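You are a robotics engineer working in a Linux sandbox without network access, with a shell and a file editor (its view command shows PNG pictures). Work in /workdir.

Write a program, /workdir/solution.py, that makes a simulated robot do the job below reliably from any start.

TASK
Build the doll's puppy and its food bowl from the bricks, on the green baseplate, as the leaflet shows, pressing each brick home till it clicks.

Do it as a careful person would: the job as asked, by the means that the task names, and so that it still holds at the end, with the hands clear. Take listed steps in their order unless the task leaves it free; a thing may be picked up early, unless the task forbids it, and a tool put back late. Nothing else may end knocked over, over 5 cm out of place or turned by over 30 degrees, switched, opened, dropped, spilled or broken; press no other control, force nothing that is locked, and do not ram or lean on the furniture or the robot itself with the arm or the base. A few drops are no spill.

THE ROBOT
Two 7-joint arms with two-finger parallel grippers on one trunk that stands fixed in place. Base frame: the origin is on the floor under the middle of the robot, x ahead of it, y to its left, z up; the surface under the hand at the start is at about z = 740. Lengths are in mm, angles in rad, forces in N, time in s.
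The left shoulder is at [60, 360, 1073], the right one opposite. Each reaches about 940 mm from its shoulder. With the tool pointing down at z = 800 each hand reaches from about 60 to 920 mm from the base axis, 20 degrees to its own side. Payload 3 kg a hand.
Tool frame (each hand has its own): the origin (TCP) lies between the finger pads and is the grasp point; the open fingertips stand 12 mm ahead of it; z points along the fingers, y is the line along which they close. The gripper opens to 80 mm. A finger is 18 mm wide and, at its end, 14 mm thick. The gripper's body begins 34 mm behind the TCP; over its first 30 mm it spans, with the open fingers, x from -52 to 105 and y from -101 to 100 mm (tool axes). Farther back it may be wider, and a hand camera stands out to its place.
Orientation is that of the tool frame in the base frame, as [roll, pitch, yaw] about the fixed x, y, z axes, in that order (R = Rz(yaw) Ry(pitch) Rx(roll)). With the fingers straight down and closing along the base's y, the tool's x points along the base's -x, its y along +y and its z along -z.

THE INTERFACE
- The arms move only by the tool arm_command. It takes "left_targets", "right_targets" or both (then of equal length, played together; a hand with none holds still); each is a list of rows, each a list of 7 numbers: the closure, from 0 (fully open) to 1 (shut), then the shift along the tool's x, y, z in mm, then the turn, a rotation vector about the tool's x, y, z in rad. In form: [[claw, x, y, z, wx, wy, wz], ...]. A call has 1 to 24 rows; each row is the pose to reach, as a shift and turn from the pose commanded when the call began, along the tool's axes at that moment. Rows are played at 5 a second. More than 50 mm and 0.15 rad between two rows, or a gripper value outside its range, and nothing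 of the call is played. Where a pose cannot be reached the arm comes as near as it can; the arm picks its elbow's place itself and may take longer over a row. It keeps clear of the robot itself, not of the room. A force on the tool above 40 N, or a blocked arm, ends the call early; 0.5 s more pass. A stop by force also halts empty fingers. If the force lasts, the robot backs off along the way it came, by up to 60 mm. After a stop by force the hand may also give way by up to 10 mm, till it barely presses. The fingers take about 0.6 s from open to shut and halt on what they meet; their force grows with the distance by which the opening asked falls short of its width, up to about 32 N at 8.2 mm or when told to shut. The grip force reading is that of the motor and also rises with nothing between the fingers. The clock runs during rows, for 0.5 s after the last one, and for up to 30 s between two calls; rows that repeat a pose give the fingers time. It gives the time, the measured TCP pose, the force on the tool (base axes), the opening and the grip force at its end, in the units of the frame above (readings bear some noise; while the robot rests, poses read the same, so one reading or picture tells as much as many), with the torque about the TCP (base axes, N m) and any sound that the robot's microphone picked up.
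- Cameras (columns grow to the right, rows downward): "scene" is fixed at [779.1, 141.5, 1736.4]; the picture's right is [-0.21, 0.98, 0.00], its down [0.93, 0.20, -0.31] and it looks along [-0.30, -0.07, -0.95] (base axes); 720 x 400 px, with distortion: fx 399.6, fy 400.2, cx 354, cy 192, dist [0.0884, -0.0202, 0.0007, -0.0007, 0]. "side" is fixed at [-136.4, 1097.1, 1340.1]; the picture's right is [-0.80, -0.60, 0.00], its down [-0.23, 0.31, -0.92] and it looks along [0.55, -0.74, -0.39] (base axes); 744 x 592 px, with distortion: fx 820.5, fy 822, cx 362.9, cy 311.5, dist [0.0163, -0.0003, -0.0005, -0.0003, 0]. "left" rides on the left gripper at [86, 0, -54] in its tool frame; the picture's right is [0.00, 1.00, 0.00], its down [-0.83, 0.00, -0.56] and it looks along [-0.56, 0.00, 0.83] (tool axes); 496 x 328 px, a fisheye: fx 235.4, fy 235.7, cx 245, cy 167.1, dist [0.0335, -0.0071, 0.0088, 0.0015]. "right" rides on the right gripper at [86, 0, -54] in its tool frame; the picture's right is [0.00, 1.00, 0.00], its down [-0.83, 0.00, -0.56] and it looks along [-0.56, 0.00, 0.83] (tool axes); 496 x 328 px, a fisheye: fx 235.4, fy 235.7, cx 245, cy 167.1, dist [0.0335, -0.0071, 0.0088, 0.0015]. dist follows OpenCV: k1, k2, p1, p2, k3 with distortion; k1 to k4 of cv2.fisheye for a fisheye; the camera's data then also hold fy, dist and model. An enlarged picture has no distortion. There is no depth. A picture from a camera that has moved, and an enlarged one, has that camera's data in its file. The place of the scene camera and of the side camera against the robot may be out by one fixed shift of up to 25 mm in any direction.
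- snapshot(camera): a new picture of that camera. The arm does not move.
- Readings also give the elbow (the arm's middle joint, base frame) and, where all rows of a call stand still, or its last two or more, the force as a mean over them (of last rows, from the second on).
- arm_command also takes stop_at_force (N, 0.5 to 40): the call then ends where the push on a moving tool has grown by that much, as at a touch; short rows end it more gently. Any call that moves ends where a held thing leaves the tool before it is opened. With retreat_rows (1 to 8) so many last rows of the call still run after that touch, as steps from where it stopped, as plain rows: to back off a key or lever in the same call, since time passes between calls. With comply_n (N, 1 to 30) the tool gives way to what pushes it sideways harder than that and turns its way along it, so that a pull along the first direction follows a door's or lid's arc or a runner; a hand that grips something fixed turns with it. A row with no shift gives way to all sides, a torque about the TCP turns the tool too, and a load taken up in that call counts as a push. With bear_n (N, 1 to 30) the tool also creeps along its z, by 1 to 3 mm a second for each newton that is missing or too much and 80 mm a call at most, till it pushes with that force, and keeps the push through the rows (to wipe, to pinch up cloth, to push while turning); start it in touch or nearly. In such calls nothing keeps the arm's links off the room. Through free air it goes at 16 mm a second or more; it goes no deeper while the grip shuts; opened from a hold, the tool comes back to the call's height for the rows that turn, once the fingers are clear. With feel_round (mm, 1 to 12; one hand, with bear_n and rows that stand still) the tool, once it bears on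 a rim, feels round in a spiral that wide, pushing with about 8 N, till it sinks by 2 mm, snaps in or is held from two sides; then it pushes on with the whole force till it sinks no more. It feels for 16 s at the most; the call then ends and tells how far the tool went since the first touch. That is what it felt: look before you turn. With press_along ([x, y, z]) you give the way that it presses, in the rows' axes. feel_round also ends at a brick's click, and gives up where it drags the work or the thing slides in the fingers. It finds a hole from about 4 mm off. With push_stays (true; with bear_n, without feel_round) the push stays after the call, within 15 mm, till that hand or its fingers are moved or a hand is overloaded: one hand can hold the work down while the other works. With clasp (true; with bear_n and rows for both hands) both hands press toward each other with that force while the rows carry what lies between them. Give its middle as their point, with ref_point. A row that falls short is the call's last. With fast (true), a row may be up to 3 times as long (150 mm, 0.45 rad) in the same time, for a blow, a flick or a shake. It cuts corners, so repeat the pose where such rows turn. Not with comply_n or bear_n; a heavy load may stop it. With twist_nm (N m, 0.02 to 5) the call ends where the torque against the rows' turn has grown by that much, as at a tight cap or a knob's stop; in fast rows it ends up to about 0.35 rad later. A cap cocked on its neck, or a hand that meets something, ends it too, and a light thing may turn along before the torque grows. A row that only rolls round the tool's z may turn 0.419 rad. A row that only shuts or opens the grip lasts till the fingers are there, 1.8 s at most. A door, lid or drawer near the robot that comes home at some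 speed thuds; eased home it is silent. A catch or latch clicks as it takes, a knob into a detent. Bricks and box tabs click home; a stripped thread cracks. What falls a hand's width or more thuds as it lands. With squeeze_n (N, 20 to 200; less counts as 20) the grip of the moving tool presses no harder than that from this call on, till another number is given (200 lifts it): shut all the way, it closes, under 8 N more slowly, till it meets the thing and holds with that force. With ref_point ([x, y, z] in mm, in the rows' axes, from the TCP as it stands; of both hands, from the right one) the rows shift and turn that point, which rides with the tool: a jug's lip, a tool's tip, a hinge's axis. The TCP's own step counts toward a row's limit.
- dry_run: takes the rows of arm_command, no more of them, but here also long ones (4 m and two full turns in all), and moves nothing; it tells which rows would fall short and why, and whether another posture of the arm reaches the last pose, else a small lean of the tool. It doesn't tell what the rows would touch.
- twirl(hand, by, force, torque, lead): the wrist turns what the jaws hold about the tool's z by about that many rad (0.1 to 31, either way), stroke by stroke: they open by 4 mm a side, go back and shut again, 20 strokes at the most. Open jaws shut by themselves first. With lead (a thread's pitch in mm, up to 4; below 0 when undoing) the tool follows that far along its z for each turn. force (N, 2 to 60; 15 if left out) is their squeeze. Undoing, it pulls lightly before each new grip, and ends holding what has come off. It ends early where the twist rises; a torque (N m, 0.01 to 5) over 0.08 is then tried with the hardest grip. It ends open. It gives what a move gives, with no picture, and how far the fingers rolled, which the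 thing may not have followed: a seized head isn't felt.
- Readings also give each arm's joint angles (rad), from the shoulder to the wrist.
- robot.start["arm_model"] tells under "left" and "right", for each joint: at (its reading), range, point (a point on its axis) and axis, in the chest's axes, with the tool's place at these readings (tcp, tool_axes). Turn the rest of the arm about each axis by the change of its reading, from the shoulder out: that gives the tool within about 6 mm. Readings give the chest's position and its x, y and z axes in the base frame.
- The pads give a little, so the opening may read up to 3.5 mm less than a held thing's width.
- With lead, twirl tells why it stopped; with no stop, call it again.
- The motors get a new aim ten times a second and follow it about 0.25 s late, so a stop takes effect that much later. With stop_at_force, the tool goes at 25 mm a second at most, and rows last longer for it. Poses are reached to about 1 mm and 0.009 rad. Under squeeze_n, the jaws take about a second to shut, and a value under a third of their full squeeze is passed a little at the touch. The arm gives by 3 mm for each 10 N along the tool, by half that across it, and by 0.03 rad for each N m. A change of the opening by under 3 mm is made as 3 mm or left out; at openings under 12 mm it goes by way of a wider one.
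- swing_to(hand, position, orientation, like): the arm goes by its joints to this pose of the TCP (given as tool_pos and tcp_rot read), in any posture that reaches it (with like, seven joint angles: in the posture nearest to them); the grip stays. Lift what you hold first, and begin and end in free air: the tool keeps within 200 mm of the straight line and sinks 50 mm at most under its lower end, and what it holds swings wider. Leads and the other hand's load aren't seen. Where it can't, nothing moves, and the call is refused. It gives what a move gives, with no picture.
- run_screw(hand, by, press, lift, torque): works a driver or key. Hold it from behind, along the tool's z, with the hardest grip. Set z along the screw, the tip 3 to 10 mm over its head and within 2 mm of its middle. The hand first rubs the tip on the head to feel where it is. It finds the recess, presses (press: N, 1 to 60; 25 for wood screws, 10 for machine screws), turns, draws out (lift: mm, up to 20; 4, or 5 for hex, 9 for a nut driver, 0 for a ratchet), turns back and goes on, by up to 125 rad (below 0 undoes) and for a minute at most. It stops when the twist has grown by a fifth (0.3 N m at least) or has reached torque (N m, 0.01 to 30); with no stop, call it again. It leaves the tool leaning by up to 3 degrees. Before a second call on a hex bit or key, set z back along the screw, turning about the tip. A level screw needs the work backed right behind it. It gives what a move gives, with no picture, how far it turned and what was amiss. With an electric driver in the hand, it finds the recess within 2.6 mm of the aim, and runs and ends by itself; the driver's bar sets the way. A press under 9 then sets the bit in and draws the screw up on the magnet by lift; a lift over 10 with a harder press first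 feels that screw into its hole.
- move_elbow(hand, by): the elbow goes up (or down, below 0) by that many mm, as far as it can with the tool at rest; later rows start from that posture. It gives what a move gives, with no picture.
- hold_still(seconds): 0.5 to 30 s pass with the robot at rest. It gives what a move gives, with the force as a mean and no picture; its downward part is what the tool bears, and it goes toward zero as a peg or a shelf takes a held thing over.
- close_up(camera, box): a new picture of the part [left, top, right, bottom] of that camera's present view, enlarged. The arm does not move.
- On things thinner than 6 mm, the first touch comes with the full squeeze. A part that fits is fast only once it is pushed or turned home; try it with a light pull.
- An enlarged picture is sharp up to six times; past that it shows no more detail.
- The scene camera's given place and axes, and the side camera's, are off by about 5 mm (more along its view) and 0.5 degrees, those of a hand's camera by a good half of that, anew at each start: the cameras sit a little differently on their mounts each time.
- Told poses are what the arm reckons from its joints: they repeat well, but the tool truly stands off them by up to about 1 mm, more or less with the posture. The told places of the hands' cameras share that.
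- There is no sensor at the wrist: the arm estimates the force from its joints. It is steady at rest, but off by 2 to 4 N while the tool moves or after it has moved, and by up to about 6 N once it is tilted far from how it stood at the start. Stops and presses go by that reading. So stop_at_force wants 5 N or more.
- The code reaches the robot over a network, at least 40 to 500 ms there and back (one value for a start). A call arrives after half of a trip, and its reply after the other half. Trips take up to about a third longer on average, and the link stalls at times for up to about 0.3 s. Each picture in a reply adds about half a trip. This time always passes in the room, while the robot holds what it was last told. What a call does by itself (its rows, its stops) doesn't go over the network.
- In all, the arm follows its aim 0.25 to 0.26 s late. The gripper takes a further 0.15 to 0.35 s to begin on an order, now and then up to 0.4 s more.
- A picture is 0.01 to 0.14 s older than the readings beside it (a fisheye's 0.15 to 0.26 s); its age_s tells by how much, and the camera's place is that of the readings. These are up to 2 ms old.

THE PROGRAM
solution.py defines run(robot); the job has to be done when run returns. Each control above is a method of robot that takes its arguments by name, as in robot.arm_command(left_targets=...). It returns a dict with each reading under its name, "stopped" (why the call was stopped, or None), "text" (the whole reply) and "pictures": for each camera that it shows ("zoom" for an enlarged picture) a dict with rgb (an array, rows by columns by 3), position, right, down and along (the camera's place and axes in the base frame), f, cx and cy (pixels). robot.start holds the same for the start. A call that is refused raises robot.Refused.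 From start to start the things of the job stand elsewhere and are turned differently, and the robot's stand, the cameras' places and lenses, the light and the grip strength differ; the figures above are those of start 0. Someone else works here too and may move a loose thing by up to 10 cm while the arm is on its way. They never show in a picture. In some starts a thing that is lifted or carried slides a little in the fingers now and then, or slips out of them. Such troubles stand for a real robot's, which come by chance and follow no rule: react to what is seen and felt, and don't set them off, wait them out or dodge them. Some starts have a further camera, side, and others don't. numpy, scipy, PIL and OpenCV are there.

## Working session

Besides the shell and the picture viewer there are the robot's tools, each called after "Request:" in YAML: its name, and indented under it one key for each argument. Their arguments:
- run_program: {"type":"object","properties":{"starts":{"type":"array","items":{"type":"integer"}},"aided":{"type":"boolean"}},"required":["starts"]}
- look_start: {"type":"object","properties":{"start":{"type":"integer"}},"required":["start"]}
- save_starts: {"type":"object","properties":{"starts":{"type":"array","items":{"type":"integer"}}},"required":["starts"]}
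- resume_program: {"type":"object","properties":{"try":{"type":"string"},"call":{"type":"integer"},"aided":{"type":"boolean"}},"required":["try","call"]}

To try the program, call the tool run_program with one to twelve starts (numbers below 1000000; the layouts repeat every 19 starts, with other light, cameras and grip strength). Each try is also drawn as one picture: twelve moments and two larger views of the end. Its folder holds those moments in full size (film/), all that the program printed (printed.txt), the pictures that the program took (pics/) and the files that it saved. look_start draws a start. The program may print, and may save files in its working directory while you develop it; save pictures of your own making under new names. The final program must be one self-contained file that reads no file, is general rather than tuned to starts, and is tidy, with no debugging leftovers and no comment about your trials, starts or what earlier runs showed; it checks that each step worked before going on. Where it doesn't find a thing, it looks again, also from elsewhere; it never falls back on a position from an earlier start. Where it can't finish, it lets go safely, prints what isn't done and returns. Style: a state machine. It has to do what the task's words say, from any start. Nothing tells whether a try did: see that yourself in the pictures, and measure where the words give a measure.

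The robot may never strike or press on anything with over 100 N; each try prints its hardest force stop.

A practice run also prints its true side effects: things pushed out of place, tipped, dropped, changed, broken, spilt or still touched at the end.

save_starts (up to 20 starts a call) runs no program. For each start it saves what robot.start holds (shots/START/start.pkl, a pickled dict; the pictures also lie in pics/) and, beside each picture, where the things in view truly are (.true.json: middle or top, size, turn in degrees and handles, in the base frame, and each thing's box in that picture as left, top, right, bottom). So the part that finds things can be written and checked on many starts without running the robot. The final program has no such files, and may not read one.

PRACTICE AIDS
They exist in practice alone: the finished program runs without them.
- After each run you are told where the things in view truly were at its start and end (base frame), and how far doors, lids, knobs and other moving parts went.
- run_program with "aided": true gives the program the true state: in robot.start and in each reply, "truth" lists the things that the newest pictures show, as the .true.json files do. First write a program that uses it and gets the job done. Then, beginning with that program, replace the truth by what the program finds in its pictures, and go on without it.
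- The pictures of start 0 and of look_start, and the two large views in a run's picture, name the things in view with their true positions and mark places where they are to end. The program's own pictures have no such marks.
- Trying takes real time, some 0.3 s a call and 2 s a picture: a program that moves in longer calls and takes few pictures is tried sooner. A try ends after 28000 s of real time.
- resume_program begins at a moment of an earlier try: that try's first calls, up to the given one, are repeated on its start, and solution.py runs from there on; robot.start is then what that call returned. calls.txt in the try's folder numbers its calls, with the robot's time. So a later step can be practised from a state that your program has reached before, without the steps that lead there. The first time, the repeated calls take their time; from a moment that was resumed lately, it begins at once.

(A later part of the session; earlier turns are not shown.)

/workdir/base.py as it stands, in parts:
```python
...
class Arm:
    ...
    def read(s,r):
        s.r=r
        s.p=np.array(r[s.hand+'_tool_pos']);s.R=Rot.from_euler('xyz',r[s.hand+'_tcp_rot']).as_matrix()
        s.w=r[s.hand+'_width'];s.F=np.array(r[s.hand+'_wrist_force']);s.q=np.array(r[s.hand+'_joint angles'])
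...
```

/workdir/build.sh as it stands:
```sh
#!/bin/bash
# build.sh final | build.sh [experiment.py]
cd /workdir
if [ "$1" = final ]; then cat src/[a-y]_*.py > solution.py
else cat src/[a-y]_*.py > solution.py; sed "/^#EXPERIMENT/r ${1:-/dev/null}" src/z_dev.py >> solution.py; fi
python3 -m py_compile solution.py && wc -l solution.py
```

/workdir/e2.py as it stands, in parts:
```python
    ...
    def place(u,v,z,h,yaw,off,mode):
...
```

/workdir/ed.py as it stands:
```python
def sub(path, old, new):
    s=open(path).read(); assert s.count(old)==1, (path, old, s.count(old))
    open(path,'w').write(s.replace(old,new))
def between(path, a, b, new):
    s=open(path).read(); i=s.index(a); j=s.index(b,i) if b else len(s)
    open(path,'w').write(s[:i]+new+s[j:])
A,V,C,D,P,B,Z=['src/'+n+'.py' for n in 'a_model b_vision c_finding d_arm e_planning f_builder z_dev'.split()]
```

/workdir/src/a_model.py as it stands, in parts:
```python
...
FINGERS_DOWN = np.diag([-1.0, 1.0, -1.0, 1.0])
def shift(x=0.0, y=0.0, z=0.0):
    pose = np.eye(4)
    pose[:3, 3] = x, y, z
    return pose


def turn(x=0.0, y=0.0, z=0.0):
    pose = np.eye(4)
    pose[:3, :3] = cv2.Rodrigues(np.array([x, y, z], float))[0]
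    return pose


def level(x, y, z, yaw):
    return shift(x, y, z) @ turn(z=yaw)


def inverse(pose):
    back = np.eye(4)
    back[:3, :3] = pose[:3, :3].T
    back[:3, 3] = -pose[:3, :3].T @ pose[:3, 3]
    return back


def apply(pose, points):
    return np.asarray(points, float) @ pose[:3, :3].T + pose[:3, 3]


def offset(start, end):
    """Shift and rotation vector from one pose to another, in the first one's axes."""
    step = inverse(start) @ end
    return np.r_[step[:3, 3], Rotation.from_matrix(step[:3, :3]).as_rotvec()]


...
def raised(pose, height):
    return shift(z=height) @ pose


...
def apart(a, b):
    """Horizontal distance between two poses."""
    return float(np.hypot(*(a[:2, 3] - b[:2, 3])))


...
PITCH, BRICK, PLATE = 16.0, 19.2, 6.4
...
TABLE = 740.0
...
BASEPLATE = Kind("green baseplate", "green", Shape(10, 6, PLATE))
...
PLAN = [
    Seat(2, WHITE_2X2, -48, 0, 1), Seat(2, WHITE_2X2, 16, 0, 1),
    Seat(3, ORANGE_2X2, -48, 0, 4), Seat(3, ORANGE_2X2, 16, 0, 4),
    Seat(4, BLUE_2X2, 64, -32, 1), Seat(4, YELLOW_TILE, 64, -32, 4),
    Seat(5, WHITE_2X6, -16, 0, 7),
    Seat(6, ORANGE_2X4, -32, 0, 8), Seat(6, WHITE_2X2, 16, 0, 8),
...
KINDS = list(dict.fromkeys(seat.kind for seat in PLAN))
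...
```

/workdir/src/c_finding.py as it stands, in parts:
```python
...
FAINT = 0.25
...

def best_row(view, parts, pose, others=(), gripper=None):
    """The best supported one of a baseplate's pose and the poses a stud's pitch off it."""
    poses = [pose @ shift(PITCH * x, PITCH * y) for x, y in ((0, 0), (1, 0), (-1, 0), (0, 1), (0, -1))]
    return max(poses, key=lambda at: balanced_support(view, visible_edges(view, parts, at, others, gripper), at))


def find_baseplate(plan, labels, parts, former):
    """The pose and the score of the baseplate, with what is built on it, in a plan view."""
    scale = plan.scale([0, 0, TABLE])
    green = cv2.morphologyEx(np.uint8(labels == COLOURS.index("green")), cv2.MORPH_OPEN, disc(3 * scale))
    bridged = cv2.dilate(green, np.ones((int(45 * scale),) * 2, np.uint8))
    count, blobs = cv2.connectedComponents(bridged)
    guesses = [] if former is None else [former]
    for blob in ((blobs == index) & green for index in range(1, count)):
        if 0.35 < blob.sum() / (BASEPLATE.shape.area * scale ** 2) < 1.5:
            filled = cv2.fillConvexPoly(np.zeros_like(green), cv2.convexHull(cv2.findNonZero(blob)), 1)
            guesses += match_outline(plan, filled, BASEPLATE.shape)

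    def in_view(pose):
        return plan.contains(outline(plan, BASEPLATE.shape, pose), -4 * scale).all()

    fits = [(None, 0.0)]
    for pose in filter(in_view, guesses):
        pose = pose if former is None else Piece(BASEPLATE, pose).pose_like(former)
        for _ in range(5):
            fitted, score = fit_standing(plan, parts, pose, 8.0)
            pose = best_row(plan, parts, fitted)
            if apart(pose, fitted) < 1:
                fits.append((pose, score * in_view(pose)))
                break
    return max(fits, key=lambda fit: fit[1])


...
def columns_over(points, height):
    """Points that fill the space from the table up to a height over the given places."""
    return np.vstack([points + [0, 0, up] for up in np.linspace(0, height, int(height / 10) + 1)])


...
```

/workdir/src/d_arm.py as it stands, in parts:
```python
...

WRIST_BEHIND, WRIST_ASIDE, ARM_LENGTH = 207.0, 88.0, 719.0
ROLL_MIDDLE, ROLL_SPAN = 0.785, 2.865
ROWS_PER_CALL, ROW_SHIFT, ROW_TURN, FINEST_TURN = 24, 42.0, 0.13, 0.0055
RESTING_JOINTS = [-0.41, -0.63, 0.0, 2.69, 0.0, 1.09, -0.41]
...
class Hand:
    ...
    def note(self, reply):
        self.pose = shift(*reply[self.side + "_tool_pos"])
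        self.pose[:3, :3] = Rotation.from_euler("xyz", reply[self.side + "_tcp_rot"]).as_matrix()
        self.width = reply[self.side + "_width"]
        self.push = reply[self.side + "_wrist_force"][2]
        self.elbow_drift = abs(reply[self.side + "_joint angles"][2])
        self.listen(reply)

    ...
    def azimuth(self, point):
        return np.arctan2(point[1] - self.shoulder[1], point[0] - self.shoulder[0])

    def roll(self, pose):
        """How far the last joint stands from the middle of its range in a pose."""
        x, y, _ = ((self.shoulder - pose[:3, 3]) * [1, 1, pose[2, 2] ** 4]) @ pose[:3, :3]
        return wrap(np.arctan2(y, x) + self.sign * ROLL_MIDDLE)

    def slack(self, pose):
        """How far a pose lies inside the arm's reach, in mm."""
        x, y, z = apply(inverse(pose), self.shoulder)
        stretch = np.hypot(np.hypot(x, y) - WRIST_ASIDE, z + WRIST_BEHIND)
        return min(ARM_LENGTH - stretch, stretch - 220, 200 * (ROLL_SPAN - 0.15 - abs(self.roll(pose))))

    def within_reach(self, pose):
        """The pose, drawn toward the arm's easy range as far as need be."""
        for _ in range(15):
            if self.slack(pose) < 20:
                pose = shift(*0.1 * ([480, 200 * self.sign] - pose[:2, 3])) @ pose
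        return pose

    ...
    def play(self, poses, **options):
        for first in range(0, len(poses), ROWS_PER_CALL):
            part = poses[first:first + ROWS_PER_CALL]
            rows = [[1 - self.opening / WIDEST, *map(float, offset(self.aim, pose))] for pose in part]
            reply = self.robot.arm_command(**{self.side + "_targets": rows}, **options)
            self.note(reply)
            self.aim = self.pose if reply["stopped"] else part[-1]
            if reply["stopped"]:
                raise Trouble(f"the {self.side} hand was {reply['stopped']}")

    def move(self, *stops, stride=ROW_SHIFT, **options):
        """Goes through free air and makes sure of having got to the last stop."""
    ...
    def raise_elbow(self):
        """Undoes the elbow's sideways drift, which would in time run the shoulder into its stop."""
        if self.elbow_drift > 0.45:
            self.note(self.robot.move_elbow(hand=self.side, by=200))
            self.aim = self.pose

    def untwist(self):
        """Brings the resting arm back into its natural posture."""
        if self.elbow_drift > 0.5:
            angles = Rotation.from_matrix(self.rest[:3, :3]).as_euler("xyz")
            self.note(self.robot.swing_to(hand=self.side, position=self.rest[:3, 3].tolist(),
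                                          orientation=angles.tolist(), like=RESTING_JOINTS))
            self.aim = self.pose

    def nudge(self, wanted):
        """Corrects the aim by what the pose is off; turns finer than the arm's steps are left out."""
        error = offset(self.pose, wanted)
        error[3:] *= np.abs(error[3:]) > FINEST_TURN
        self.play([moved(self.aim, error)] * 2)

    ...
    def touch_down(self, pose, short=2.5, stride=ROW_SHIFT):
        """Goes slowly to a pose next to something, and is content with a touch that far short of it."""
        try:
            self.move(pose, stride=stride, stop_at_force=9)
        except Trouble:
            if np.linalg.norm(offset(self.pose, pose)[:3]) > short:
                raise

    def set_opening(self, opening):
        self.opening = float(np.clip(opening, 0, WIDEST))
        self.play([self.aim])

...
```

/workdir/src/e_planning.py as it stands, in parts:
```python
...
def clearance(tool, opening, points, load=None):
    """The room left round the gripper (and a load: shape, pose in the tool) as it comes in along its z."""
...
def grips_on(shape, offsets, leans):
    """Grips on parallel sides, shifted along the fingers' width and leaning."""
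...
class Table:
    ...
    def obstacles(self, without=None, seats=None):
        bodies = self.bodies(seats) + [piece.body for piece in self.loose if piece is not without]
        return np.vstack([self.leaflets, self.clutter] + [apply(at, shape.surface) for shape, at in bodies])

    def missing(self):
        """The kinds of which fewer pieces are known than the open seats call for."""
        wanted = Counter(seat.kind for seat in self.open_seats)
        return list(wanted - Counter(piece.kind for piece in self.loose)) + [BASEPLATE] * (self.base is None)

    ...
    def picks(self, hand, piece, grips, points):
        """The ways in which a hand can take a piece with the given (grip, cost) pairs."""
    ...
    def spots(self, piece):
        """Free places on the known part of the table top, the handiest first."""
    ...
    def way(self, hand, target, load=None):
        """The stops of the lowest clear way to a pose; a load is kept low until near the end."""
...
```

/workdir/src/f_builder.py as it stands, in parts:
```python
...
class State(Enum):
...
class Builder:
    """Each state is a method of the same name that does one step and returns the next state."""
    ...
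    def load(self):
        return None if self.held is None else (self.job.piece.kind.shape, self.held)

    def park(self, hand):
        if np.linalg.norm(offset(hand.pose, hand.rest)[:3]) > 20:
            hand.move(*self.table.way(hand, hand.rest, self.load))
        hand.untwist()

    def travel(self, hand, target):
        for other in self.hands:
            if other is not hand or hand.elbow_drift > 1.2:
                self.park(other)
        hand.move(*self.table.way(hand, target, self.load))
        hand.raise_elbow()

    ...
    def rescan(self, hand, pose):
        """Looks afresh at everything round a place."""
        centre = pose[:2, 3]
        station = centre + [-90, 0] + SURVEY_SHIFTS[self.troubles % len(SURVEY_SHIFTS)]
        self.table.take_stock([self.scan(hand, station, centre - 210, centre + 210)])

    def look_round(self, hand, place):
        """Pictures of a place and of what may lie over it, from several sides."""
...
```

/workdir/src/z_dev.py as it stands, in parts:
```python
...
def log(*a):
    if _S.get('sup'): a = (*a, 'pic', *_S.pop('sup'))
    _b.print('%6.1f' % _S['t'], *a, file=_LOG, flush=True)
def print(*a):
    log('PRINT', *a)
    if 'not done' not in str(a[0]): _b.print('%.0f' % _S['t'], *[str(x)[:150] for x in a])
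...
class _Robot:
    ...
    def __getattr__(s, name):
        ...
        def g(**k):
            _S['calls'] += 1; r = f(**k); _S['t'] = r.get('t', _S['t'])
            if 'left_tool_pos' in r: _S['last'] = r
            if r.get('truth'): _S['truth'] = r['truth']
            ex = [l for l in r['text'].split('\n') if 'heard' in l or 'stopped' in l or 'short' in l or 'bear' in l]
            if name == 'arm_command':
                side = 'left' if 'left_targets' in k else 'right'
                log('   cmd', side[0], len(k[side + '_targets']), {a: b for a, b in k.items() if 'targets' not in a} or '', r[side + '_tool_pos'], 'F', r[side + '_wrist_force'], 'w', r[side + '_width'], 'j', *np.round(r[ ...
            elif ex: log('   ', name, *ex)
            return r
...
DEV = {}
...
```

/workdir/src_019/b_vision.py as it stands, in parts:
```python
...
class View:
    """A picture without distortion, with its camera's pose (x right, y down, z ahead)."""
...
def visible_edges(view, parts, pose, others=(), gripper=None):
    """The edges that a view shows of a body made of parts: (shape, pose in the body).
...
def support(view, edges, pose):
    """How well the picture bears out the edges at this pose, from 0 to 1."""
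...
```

```bash
cd /workdir && python3 - <<'E'
import pickle,json,glob
s=pickle.load(open('shots/0/start.pkl','rb'))
print(s.keys()); print(json.dumps(s['arm_model']['left'])[:1500])
print(open(glob.glob('shots/0/*scene*.true.json')[0] if glob.glob('shots/0/*scene*.true.json') else glob.glob('shots/0/pics/*scene*.true.json')[0]).read()[:1200])
E
grep -n "PRINT" runs/02[23]_start*/log.txt | grep -v "not done" | cut -c1-220 | head -50
```

```text
dict_keys(['stopped', 'text', 't', 'left_tool_pos', 'left_tcp_rot', 'left_wrist_force', 'left_torque', 'left_width', 'left_grasp_force', 'left_joint angles', 'left_elbow', 'right_tool_pos', 'right_tcp_rot', 'right_wrist_force', 'right_torque', 'right_width', 'right_grasp_force', 'right_joint angles', 'right_elbow', 'chest position', 'chest axes', 'pictures', 'arm_model'])
{"at": [0.20263, -0.34592, 0.14486, 2.40018, 0.0555, 1.08455, 0.31364], "range": [[-2.86234, 2.86234], [-1.72788, 1.72788], [-2.86234, 2.86234], [0.10472, 3.03687], [-2.86234, 2.86234], [-0.57596, 3.12414], [-3.64774, 2.07694]], "point": [[60.0, 360.0, 0.0], [60.0, 360.0, 0.0], [-45.0, 381.6, 297.3], [27.9, 354.4, 325.0], [386.1, 233.7, 218.4], [386.1, 233.7, 218.4], [469.8, 206.6, 111.4]], "axis": [[0.0, 0.0, -1.0], [0.2012, 0.9795, 0.0], [0.3322, -0.0682, -0.9407], [0.3321, 0.942, 0.0489], [-0.8412, 0.2723, 0.4672], [0.3079, 0.9514, -0.0001], [-0.0001, 0.0002, 1.0]], "slides": [false, false, false, false, false, false, false], "tcp": [469.8, 206.5, 11.4], "tool_axes": [[-1.0, -0.0005, -0.0001], [-0.0005, 1.0, -0.0002], [0.0001, -0.0002, -1.0]]}
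{"time_s": 0.0, "things": [{"name": "green base plate", "centre": [515.0, -1.0, 745.0], "size": [160.0, 96.0, 11.0], "yaw": -92.0, "tilt": 0, "foot_top_z": [740.0, 751.0], "box": [280, 178, 349, 227]}, {"name": "white two-by-two brick", "centre": [478.0, -201.0, 752.0], "size": [32.0, 32.0, 23.0], "yaw": -103.0, "tilt": 0, "foot_top_z": [740.0, 763.0], "box": [235, 165, 253, 181]}, {"name": "white two-by-two brick", "centre": [554.0, 225.0, 752.0], "size": [32.0, 32.0, 23.0], "yaw": -82.0, "tilt": 0, "foot_top_z": [740.0, 763.0], "box": [392, 226, 405, 241]}, {"name": "orange two-by-two brick", "centre": [575.0, 158.0, 752.0], "size": [32.0, 32.0, 23.0], "yaw": 146.0, "tilt": 0, "foot_top_z": [740.0, 763.0], "box": [361, 227, 379, 245]}, {"name": "orange two-by-two brick", "centre": [628.0, -25.0, 752.0], "size": [32.0, 32.0, 23.0], "yaw": 45.0, "tilt": 0, "foot_top_z": [740.0, 763.0], "box": [286, 232, 304, 252]}, {"name": "blue two-by-two brick", "centre": [697.0, 10.0, 752.0], "size": [32.0, 32.0, 23.0], "yaw": 172.0, "tilt": 0, "foot_top_z": [740.0, 763.0], "box": [293, 263, 310, 281]}, {"name": "yellow two-by-two building tile", "centre": [678.0, -105.0, 743.0], "size": [32.0,
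runs/022_start12/log.txt:29:  48.5 PRINT approach: the left hand was stopped in row 11 (left hand): the held thing left the tool; the commanded pose is now the measured one
runs/022_start12/log.txt:833: 764.5 PRINT reach: the brown 1x2 brick is not where it was
runs/022_start12/log.txt:900: 838.5 PRINT approach: the right hand was stopped in row 19 (right hand): the held thing left the tool; the commanded pose is now the measured one
runs/022_start14/log.txt:21:  33.7 PRINT reach: the white 2x2 brick is not where it was
runs/022_start14/log.txt:284: 253.7 PRINT approach: the left hand was stopped in row 14 (left hand): the held thing left the tool; the commanded pose is now the measured one
runs/022_start14/log.txt:341: 406.5 PRINT no blue 2x2 brick can be found and taken
runs/022_start16/log.txt:476: 531.3 PRINT approach: the left hand was stopped in row 9 (left hand): the held thing left the tool; the commanded pose is now the measured one
runs/022_start17/log.txt:67:  97.9 PRINT approach: the baseplate is not where it was pic 40:0.75 40:0.75 40:0.78 40:0.58 40:0.36 40:0.35
runs/022_start17/log.txt:145: 177.7 PRINT reach: the orange 2x2 brick is not where it was
runs/022_start18/log.txt:30:  66.1 PRINT approach: the left hand was stopped in row 5 (left hand): the held thing left the tool; the commanded pose is now the measured one
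runs/022_start18/log.txt:70: 177.3 PRINT align: the left hand was stopped in row 2 (left hand): the force on the tool changed by as much as was asked; the commanded pose now lies on the row's line, as far along as the to
runs/022_start18/log.txt:82: 194.4 PRINT align: the left hand was stopped in row 2 (left hand): the force on the tool changed by as much as was asked; the commanded pose now lies on the row's line, as far along as the to
runs/022_start18/log.txt:94: 211.0 PRINT align: the left hand was stopped in row 2 (left hand): the force on the tool changed by as much as was asked; the commanded pose now lies on the row's line, as far along as the to
runs/022_start18/log.txt:103: 230.9 PRINT set_down: the left hand was stopped in row 1 (left hand): the force on the tool changed by as much as was asked; the commanded pose now lies on the row's line, as far along as th
runs/022_start18/log.txt:114: 256.4 PRINT set_down: the left hand was stopped in row 1 (left hand): the force on the tool changed by as much as was asked; the commanded pose now lies on the row's line, as far along as th
runs/022_start9/log.txt:141: 158.7 PRINT reach: the orange 2x2 brick is not where it was
runs/022_start9/log.txt:734: 758.4 PRINT approach: the left hand was stopped in row 20 (left hand): the held thing left the tool; the commanded pose is now the measured one
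runs/023_start0/log.txt:20:  41.0 PRINT reach: the orange 2x2 brick is not where it was
runs/023_start0/log.txt:40:  78.2 PRINT set_down: the left hand fell short
runs/023_start0/log.txt:45:  90.2 PRINT recover: it found no way there; nothing moved
runs/023_start0/log.txt:47:  92.8 PRINT recover: it found no way there; nothing moved
runs/023_start0/log.txt:49:  95.5 PRINT recover: it found no way there; nothing moved
runs/023_start0/log.txt:51:  98.1 PRINT recover: it found no way there; nothing moved
runs/023_start0/log.txt:53: 100.7 PRINT recover: it found no way there; nothing moved
runs/023_start0/log.txt:55: 103.3 PRINT recover: it found no way there; nothing moved
runs/023_start0/log.txt:57: 105.9 PRINT recover: it found no way there; nothing moved
runs/023_start14/log.txt:200: 192.2 PRINT set_down: the left hand fell short
runs/023_start17/log.txt:73: 104.0 PRINT approach: the baseplate is not where it was pic 40:0.73 40:0.73 40:0.78 40:0.58 40:0.33 40:0.33
runs/023_start17/log.txt:80: 115.5 PRINT approach: the baseplate is not where it was pic 45:0.72 45:0.72 45:0.76 45:0.58 45:0.34 45:0.32
runs/023_start17/log.txt:87: 126.9 PRINT approach: the baseplate is not where it was pic 50:0.73 50:0.72 50:0.77 50:0.58 50:0.32 50:0.32
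runs/023_start17/log.txt:94: 137.9 PRINT approach: the baseplate is not where it was pic 55:0.73 55:0.73 55:0.76 55:0.58 55:0.33 55:0.33
runs/023_start17/log.txt:101: 149.6 PRINT approach: the baseplate is not where it was pic 60:0.74 60:0.74 60:0.77 60:0.58 60:0.33 60:0.34
runs/023_start17/log.txt:108: 161.2 PRINT approach: the baseplate is not where it was pic 65:0.73 65:0.73 65:0.77 65:0.58 65:0.33 65:0.32
runs/023_start17/log.txt:115: 172.4 PRINT approach: the baseplate is not where it was pic 70:0.72 70:0.72 70:0.76 70:0.58 70:0.31 70:0.30
runs/023_start17/log.txt:122: 183.9 PRINT approach: the baseplate is not where it was pic 75:0.72 75:0.72 75:0.76 75:0.59 75:0.31 75:0.29
runs/023_start17/log.txt:129: 195.2 PRINT approach: the baseplate is not where it was pic 80:0.74 80:0.73 80:0.76 80:0.57 80:0.33 80:0.34
```

```bash
cd /workdir && python3 - <<'E'
import pickle,cv2,numpy as np
R=pickle.load(open('runs/023_start17/rec.pkl','rb'))['rec'];r=R[40]
ims=[]
for k in (1,2):
    im=cv2.imdecode(r['jpg'],1); im=cv2.resize(im,None,fx=1.5,fy=1.5)
    for u in r['fits'][k][1].astype(float): cv2.circle(im,(int(u[0]*1.5),int(u[1]*1.5)),1,(255,255,0),-1)
    ims.append(im)
cv2.imwrite('v/m.png',np.hstack(ims)[...,::-1])
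S=pickle.load(open('runs/022_start14/rec.pkl','rb'))['scans']
print(len(S),[len(s) for s in S])
im=cv2.imdecode(S[-1][-1][0],1); print(im.shape); cv2.imwrite('v/n.png',cv2.resize(im,None,fx=.6,fy=.6,interpolation=cv2.INTER_AREA)[...,::-1])
E
```

```text
9 [4, 1, 1, 4, 4, 4, 4, 4, 4]
(980, 1580, 3)
```

View /workdir/v/m.png

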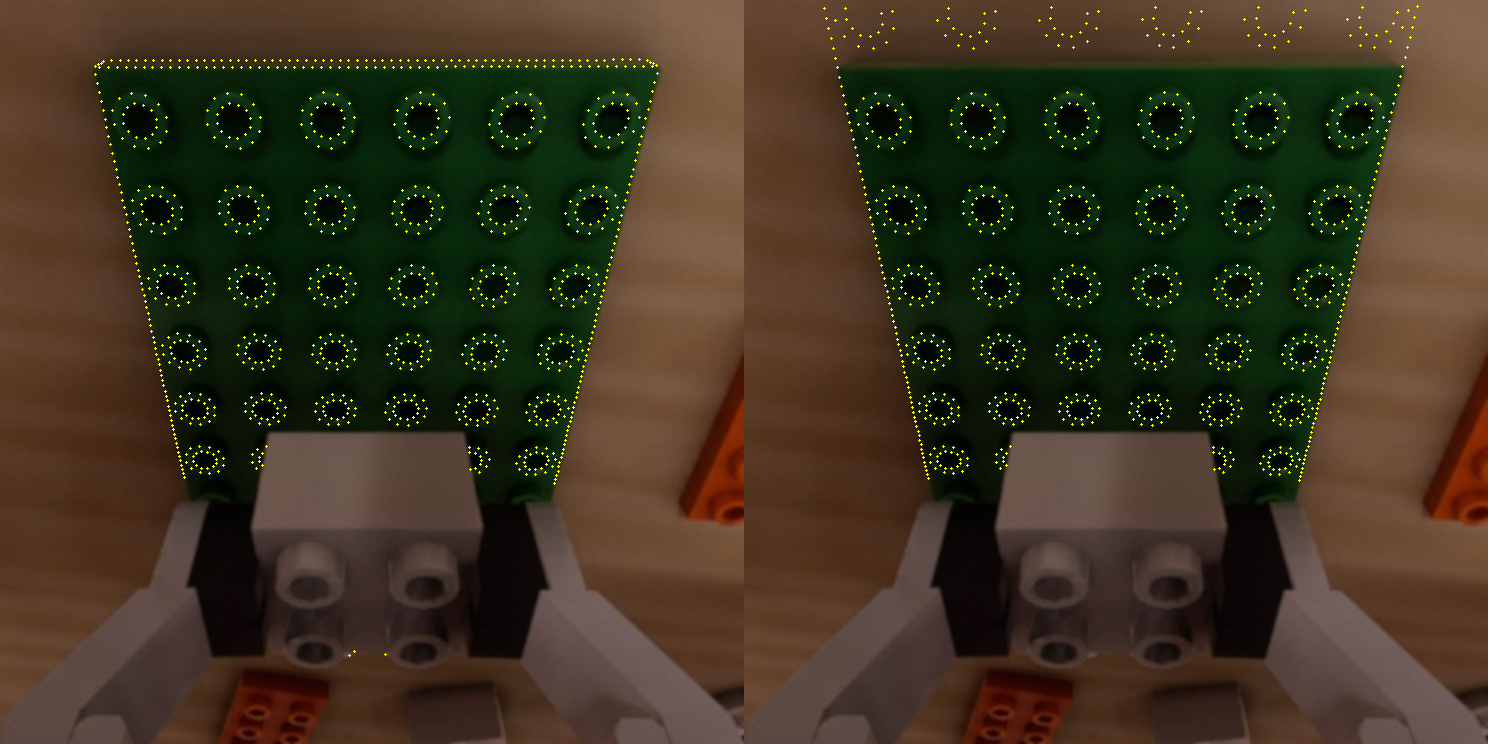

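View /workdir/v/n.png

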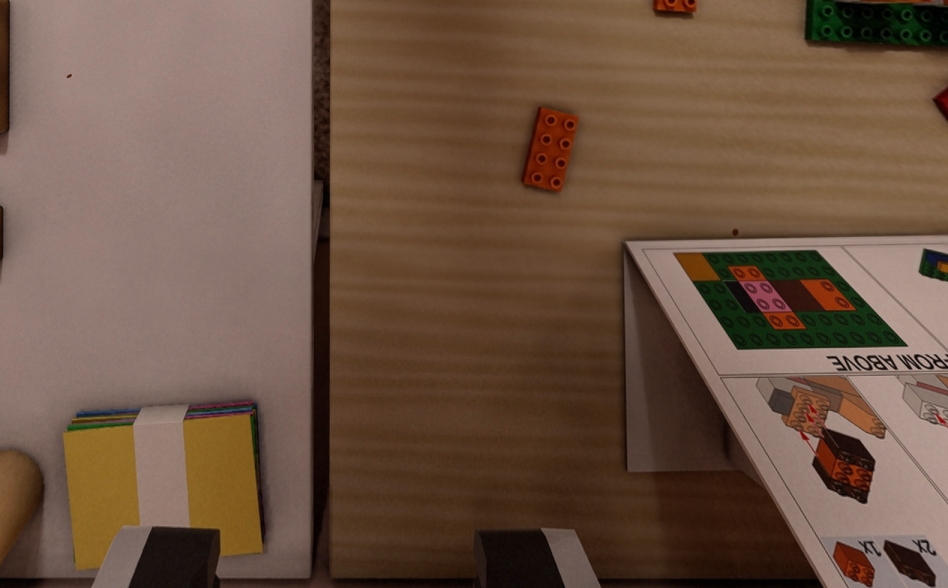

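```bash
cd /workdir && cat dv.py; sed -n 28,47p runs/023_start0/log.txt | cut -c1-260; sed -n 190,215p runs/023_start14/log.txt | cut -c1-260; cat > d16.py <<'E'
from dv import *
import glob
out=[]
for d in sorted(glob.glob('runs/02[23]_start*/rec.pkl')):
    R=pickle.load(open(d,'rb'))['rec']
    for r in R:
        if r['state']=='approach' and len(r['fits'])>=6 and len(r['built'])<8:
            v=View(cv2.imdecode(r['jpg'],1),r['pose'],r['f'],r['c'])
            parts=[(BASEPLATE.shape,np.eye(4))]+[(PLAN[i].kind.shape,PLAN[i].pose) for i in r['built']]
            pose=r['fits'][0][2]; others=[(KINDS[r['kind']].shape,r['tool']@r['held'])]
            ev=[]
            for x,y in ((0,0),(1,0),(-1,0),(0,1),(0,-1)):
                at=pose@shift(16*x,16*y); e=visible_edges(v,parts,at,others,(r['tool'],r['w']))
                ev.append(len(e)*(support(v,e,at)-0.3))
            out.append((max(ev[1:])/ev[0],d[5:16],r['n'],len(r['built']),np.round(ev)))
for o in sorted(out,key=lambda o:-o[0])[:14]: print(*o)
print(len(out))
E
python3 d16.py
```

```text
import pickle,time,sys,glob
exec(''.join(open(f).read() for f in sorted(glob.glob('/workdir/src/[a-y]_*.py'))))
np.set_printoptions(precision=2,suppress=True,linewidth=200)
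def campose(p):
    T=np.eye(4);M=np.stack([p['right'],p['down'],p['along']],1);U,_,V=np.linalg.svd(M);T[:3,:3]=U@V;T[:3,3]=p['position'];return T
def mkview(p,corr=np.eye(4)): return View(p['rgb'],campose(p)@corr,p['f'],(p['cx'],p['cy']))
def tool(r):
    T=np.eye(4);T[:3,:3]=r['R'];T[:3,3]=r['p'];return T
def draw(view,items,k=2,gain=1.3):
    im=cv2.convertScaleAbs(cv2.resize(view.rgb,None,fx=k,fy=k,interpolation=cv2.INTER_CUBIC),alpha=gain)
    for n,(e,pose) in enumerate(items):
        for u in view.project(apply(pose,e.points)):
            cv2.circle(im,tuple(int(round(((x+.5)*k-.5)*16)) for x in u),14,[(0,255,255),(255,0,255),(0,255,0),(255,255,0)][n%4],-1,cv2.LINE_AA,4)
    return im
def save(ims,cols,name='m'):
    h=max(i.shape[0] for i in ims);w=max(i.shape[1] for i in ims)
    o=np.zeros((h*((len(ims)+cols-1)//cols),w*cols,3),np.uint8)
    for n,i in enumerate(ims): o[h*(n//cols):h*(n//cols)+i.shape[0],w*(n%cols):w*(n%cols)+i.shape[1]]=i
    cv2.imwrite(f'/workdir/v/{name}.png',o[...,::-1])
LC=np.array([(200,170,120),(255,255,255),(255,120,0),(255,230,0),(110,50,10),(220,0,0),(255,100,200),(0,0,255),(0,160,0),(30,30,30),(90,0,90)],np.uint8)
def annotate(pv,found,labels=None):
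    im=cv2.convertScaleAbs(pv.rgb,alpha=1.2) if labels is None else LC[labels]
    im=np.ascontiguousarray(im)
    for p in found:
        o=outline(pv,*p.body);cv2.polylines(im,[o],True,(0,255,255),1)
        cv2.putText(im,'%s %.2f'%(p.kind.name,p.score),(int(o[:,0].min())-20,int(o[:,1].min())-3),0,.42,(0,0,160),1,cv2.LINE_AA)
    return im
  58.0    cmd l 10  [469.4, 478.2, 796.5] F [-0.7, 2.4, 0.6] w 31.0 j -0.2 0.3 -0.1
  58.0    seen pic 33 brown 1x2 brick 0.88 [471.9 475.8 740.0 | 31.9] expected [469.2 477.5 740.0 | 32.2]
  59.5    cmd l 2  [471.2, 476.7, 782.7] F [-1.6, 2.0, 0.9] w 31.0 j -0.2 0.3 -0.1
  59.5 GRASP (real 81 call 52)
  61.4    cmd l 2 {'stop_at_force': 9} [472.1, 475.8, 758.0] F [-1.1, 2.5, 0.6] w 31.0 j -0.2 0.4 -0.1
  63.0    cmd l 1  [472.1, 475.8, 758.1] F [-1.0, 2.5, 0.6] w 14.9 j -0.2 0.4 -0.1 pic 34:0.77
  63.0    TAKEN [ 0.75  0.   -1.35  0.   -0.03  0.  ] z 0.95
  63.0 SET_DOWN (real 86 call 55)
  68.8    cmd l 24  [583.5, 468.0, 868.1] F [-1.9, 1.7, -1.1] w 14.9 j -0.5 0.3 0.3
  71.1    cmd l 8  [621.1, 464.8, 890.0] F [-0.9, 1.8, 0.4] w 14.9 j -0.7 0.4 0.5
  76.0    cmd l 12  [620.1, 465.6, 855.4] F [-0.6, 3.6, -0.3] w 14.9 j -1.6 1.2 1.2 left hand out of reach, approached as far as the arm can: row 9 (row 9: joint 5 at its end (1 is at the shoulder); short by 4.0 mm and 0.105 rad)
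  78.2    cmd l 4 {'stop_at_force': 10} [619.8, 465.1, 855.0] F [-0.5, 1.6, -0.2] w 14.9 j -1.7 1.4 1.2 left hand out of reach, approached as far as the arm can: row 1 (row 1: joint 5 at its end (1 is at the shoulder); short by 4.0 mm and 0.122 rad)
  78.2 PRINT set_down: the left hand fell short
  78.2 RECOVER (real 105 call 61)
  81.8    cmd l 2  [619.9, 464.5, 890.3] F [-0.2, 3.6, -0.6] w 14.9 j -1.7 1.3 1.3
  87.3    cmd l 24  [451.7, 489.0, 975.1] F [0.4, 1.7, -0.1] w 14.9 j -1.8 1.4 1.9
  90.2    cmd l 11  [380.8, 499.5, 1059.8] F [-2.2, 0.5, -0.7] w 14.9 j -2.2 1.4 2.1
  90.2 PRINT recover: it found no way there; nothing moved
  90.2 RECOVER (real 124 call 67)
  92.8 PRINT recover: it found no way there; nothing moved
 173.5 GRASP (real 250 call 163)
 175.2    cmd l 2 {'stop_at_force': 9} [451.8, 446.2, 761.9] F [1.5, 0.9, -1.2] w 47.0 j -2.6 -0.5 2.5
 176.8    cmd l 1  [451.9, 446.2, 761.9] F [1.0, 1.2, -1.2] w 30.8 j -2.6 -0.5 2.5 pic 68:0.72
 176.8    TAKEN [-0.21  0.   -0.21 -0.   -1.11 -0.  ] z 0.53
 176.8 SET_DOWN (real 253 call 166)
 181.2    cmd l 13  [378.8, 501.2, 1059.7] F [0.4, 0.1, -1.1] w 30.8 j -1.3 -0.9 0.8
 188.8    cmd l 24  [488.5, 461.6, 889.2] F [-1.2, -0.5, 0.1] w 30.8 j 0.1 0.0 -0.3
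 189.6    cmd l 1  [488.5, 461.6, 889.3] F [-0.8, -0.3, -0.3] w 30.8 j 0.1 0.0 -0.3
 191.5    cmd l 12  [489.5, 462.2, 869.6] F [1.1, -1.1, -0.5] w 30.8 j -0.2 0.2 -0.0 left hand out of reach, approached as far as the arm can: row 6 (row 6: joint 6 at its end (1 is at the shoulder); short by 6.0 mm and 0.14 rad)
 192.2    cmd l 7 {'stop_at_force': 10} [489.5, 462.4, 870.5] F [1.4, -0.9, -0.7] w 30.8 j -0.2 0.2 -0.0 left hand out of reach, approached as far as the arm can: row 1 (row 1: joint 6 at its end (1 is at the shoulder); short by 5.0 mm and 0.122 rad)
 192.2 PRINT set_down: the left hand fell short
 192.2 RECOVER (real 271 call 172)
 194.3 Traceback (most recent call last):
  File "solution.py", line 1832, in run
    else: Builder(_Robot(robot)).run()
          ~~~~~~~~~~~~~~~~~~~~~~~~~~^^
  File "solution.py", line 1294, in run
    state = getattr(self, state.name.lower())()
  File "solution.py", line 1783, in g
    return f(b)
  File "solution.py", line 1666, in recover
    holding = self.held is not None and hand.width > job.grip.width - 9 and not self.all_fast
                                                                                ^^^^^^^^^^^^^
  File "solution.py", line 1313, in all_fast
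    return self.clicked and (self.job.seat.overhanging or self.joints > len(self.table.built))
                             ^^^^^^^^^^^^^^^^^^^^^^^^^
0.9980817500330662 022_start16 30 0 [717. 686. 715. 394. 400.]
0.988259763862678 022_start2/ 30 0 [708. 662. 699. 400. 393.]
0.9388064318980304 023_start17 50 1 [445. 418. 331. 200. 200.]
0.9223267256670139 023_start17 40 1 [455. 420. 328. 215. 207.]
0.9137008978585539 023_start17 75 1 [450. 412. 332. 210. 198.]
0.9058640309925102 023_start17 70 1 [456. 413. 335. 211. 204.]
0.9056922199256813 023_start17 60 1 [459. 416. 331. 205. 211.]
0.9048620641409708 022_start17 40 1 [468. 423. 331. 226. 214.]
0.9045462071366672 023_start17 45 1 [454. 411. 327. 216. 204.]
0.8998194672681868 023_start17 80 1 [457. 412. 328. 213. 208.]
0.8976475673062674 023_start17 65 1 [464. 417. 329. 218. 212.]
0.8967426516599997 023_start17 55 1 [462. 414. 336. 217. 212.]
0.8796045011822557 022_start17 45 1 [475. 418. 339. 227. 223.]
0.7982568530801513 022_start15 30 0 [737. 572. 588. 461. 481.]
62
```

```bash
cd /workdir && cp -r src src_022
python3 - <<'E'
from ed import *
between(C,'def best_row','def find_baseplate','''def best_row(view, parts, pose, others=(), gripper=None):
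    """A baseplate's pose, or one a stud's pitch off it if the picture holds more evidence for that."""
    poses = [pose @ shift(PITCH * x, PITCH * y) for x, y in ((0, 0), (1, 0), (-1, 0), (0, 1), (0, -1))]
    edges = [visible_edges(view, parts, at, others, gripper) for at in poses]
    evidence = np.array([len(seen) * (support(view, seen, at) - FAINT) for seen, at in zip(edges, poses)])
    evidence[0] += 0.04 * abs(evidence[0])
    return poses[evidence.argmax()]


''')
sub(D,'WRIST_BEHIND, WRIST_ASIDE, ARM_LENGTH = 207.0, 88.0, 719.0\n','UPPER_ARM, FOREARM, WRIST_BEHIND, WRIST_ASIDE = 326.5, 392.5, 207.0, 88.0\nLEAST_BEND = -0.24\n')
between(D,'    def slack(','    def within_reach','''    def slack(self, pose):
        """How far a pose lies inside the arm's reach and the ranges of its wrist, in mm."""
        x, y, z = apply(inverse(pose), self.shoulder)
        aside, behind = np.hypot(x, y) - WRIST_ASIDE, -z - WRIST_BEHIND
        stretch = np.hypot(aside, behind)
        cosine = (stretch ** 2 + FOREARM ** 2 - UPPER_ARM ** 2) / (2 * stretch * FOREARM)
        bend = np.arctan2(aside, behind) - np.arccos(min(cosine, 1.0))
        return min(UPPER_ARM + FOREARM - stretch, stretch - 220, 200 * (bend - LEAST_BEND),
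                   200 * (ROLL_SPAN - 0.15 - abs(self.roll(pose))))

''')
between(D,'    def untwist','    def nudge','''    def untwist(self):
        """Brings the resting arm back into its natural posture, if there is a way."""
        self.raise_elbow()
        if self.elbow_drift > 0.5:
            angles = Rotation.from_matrix(self.rest[:3, :3]).as_euler("xyz")
            with suppress(self.robot.Refused):
                self.note(self.robot.swing_to(hand=self.side, position=self.rest[:3, 3].tolist(),
                                              orientation=angles.tolist(), like=RESTING_JOINTS))
            self.aim = self.pose

''')
sub(Z,"*np.round(r[side + '_joint angles'][:3], 1)","*np.round(r[side + '_joint angles'], 1)")
E
cat > x4.py <<'E'
DEV.update(troubles=8)
_choose=Builder.choose; _rng=None
def _c(b):
    global _rng
    T=b.table; b.joints_before=None
    if _rng is None:
        _rng=np.random.default_rng(int(abs(b.robot.start['left_tool_pos'][0])*10)); _S['k']=int(_rng.choice([0,2,4,7,9,13])); _S['n']=0; _b.print('k',_S['k'])
    if len(T.built)<_S['k']: return _choose(b)
    if _S['n']>=9: return State.FINISH
    _S['n']+=1; n=_S['n']
    for i in _rng.permutation(len(T.loose)):
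        p=T.loose[i]; lean=(-32,) if n%3==1 else (0,)
        jobs=[j for h in b.hands for j in T.picks(h,p,[(g,0) for g in grips_on(p.kind.shape,(0,),lean)],T.obstacles(p))]
        if jobs and p.score>.45 and p.kind not in _S.setdefault('used',[]): break
    else: return State.FINISH
    _S['used'].append(p.kind); b.job=min(jobs,key=lambda j:j.cost); return State.REACH
def _drop(b):
    T=b.table;job=b.job;h=job.hand;n=_S['n']
    if len(T.built)<_S['k'] or n==0: return _sd(b)
    pts=T.obstacles(); free=n%3==1 or n==2
    if free:
        for x,y in T.spots(job.piece):
            up=level(x,y,TABLE+150,h.azimuth([x,y]))@FINGERS_DOWN; tool=raised(up@turn(y=np.radians(80)),-92)
            if min(h.slack(up),h.slack(tool),h.slack(raised(tool,45)))>15 and clearance(tool,60,pts)>5: break
        else: free=False
    if free:
        b.travel(h,up)
        if n==1:
            for q in (tool,up@turn(y=-1.5)): log('DRY',{k:v for k,v in b.robot.r.dry_run(**{h.side+'_targets':[[1,*map(float,offset(h.aim,q))]]}).items() if k!='truth'})
        h.move(raised(tool,45)); h.touch_down(tool)
        h.set_opening(job.opening); h.move(raised(tool,45),up)
    else:
        if n%3==0 or n==5: x,y,_=apply(T.base,[_rng.uniform(-80,70),_rng.uniform(-40,40),0])
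        else:
            o=min(T.loose,key=lambda q:apart(q.pose,T.base)+_rng.uniform(0,150)); x,y=o.pose[:2,3]+_rng.uniform(-18,18,2)
        top=pts[np.linalg.norm(pts[:,:2]-[x,y],axis=1)<110,2].max()
        b.travel(h,h.within_reach(level(x,y,top+45,h.azimuth([x,y])+_rng.uniform(-1,1))@FINGERS_DOWN)); x,y=h.pose[:2,3]; h.set_opening(job.opening)
    b.held=None; place=np.array([x,y,TABLE]); tag=_S['tag']=[n,KINDS.index(job.piece.kind),place]
    b.rescan(h,shift(*place)); b.look_round(h,place); _S['tag']=None; tag.append(_S['truth']); tag.append(len(_S['scans'])-1)
    b.park(h); T.clutter=np.vstack([T.clutter,columns_over(np.array([place+[a,c,0] for a in(-25,0,25) for c in(-25,0,25)]),30)]) if free else T.clutter
    _b.print(n,job.piece.kind.name,place[:2].round(),[k.name for k in T.missing()].count(job.piece.kind.name))
    return State.CHOOSE
_sd=Builder.set_down; Builder.set_down=_drop; Builder.choose=_c
E
python3 - <<'E'
import pickle,numpy as np
for s in range(19):
    try: st=pickle.load(open(f'/workdir/shots/{s}/start.pkl','rb'))
    except Exception as e: print(s,e); continue
    print(s,np.random.default_rng(int(abs(st['left_tool_pos'][0])*10)).choice([0,2,4,7,9,13]),end='; ')
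E
python3 d12.py 0 2 8 18 15 | cut -c1-420; ./build.sh x4.py
```

```text
0 4; 1 13; 2 9; 3 9; 4 0; 5 7; 6 2; 7 7; 8 13; 9 2; 10 0; 11 4; 12 13; 13 9; 14 0; 15 7; 16 13; 17 9; 18 9; missing [] 20 leaflet 2356 clutter 3040 [515.03  -0.63]
r0:c34/g0 1.6s r1:c35/g0 l2:c39/g0 1.7s r3:c43/g0 1.5s l4:c48/g0 r5:c45/g0 l6:c47/g0 r7:c39/g0 l8:c39/g0 l9:c42/g0 r10:c37/g0 l11:c40/g0 l12:c52/g4 l13:c42/g8 l14:c58/g4 r15:c43/g0 l16:c49/g4 l17:c75/g4 r18:c40/g0 l19:c49/g0
missing [] 20 leaflet 2294 clutter 2012 [710.95   8.  ]
r0:c60/g0 r1:c112/g35 l2:c39/g0 r3:c40/g0 l4:c53/g0 r5:c42/g0 l6:c49/g0 r7:c44/g0 l RELAY white 2x2 brick:c161/g95 l8:c39/g0 l9:c42/g0 r10:c83/g0 l11:c120/g35 l12:c39/g0 r RELAY orange 2x4 plate:c182/g84 r13:c47/g8 l14:c46/g4 r15:c46/g0 r16:c45/g4 l17:c47/g4 r18:c119/g35 l RELAY pink 2x2 plate:c148/g84 l19:c40/g0
missing [] 20 leaflet 2325 clutter 1612 [702.32 174.  ]
l0:c38/g0 l1:c47/g0 l2:c38/g0 l3:c38/g0 l4:c47/g0 r5:c131/g70 l6:c42/g0 r RELAY orange 2x4 brick:c114/g61 l7:c41/g0 l8:c53/g0 l9:c42/g0 r10:c137/g70 l11:c38/g0 l12:c44/g0 l13:c64/g8 l RELAY black 1x2 tile:c53/g15 l14:c45/g4 l15:c120/g35 l16:c42/g4 l17:c54/g4 l18:c57/g0 l19:c36/g0
missing [] 20 leaflet 1891 clutter 748 [691.39  88.42]
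l0:c50/g4 r1:c45/g0 l2:c44/g0 r3:c44/g0 l4:c87/g0 l RELAY yellow 2x2 tile:c136/g53 l5:c52/g4 l6:c46/g0 l RELAY orange sloped brick:c179/g95 l7:c43/g0 r8:c47/g0 l RELAY brown 2x2 tile:c0/g0 l9:c127/g38 r10:c52/g0 l11:c54/g4 l12:c40/g0 r13:c79/g8 l14:c45/g4 r15:c45/g0 l16:c41/g4 l17:c76/g4 r18:c116/g35 l19:c48/g0
1854 solution.pyTraceback (most recent call last):
  File "/workdir/d12.py", line 30, in <module>
    sc=[View(*o[3:7]) for o in P if o[0]==s];simulate([(v,colour_labels(v.rgb)) for v in sc])
                                             ~~~~~~~~^^^^^^^^^^^^^^^^^^^^^^^^^^^^^^^^^^^^^^^^
  File "/workdir/d12.py", line 6, in simulate
    T=Table([FakeHand('left'),FakeHand('right')]);T.take_stock(scans);T.take_surroundings(scans)
                                                  ~~~~~~~~~~~~^^^^^^^
  File "<string>", line 1070, in take_stock
ValueError: max() iterable argument is empty
```

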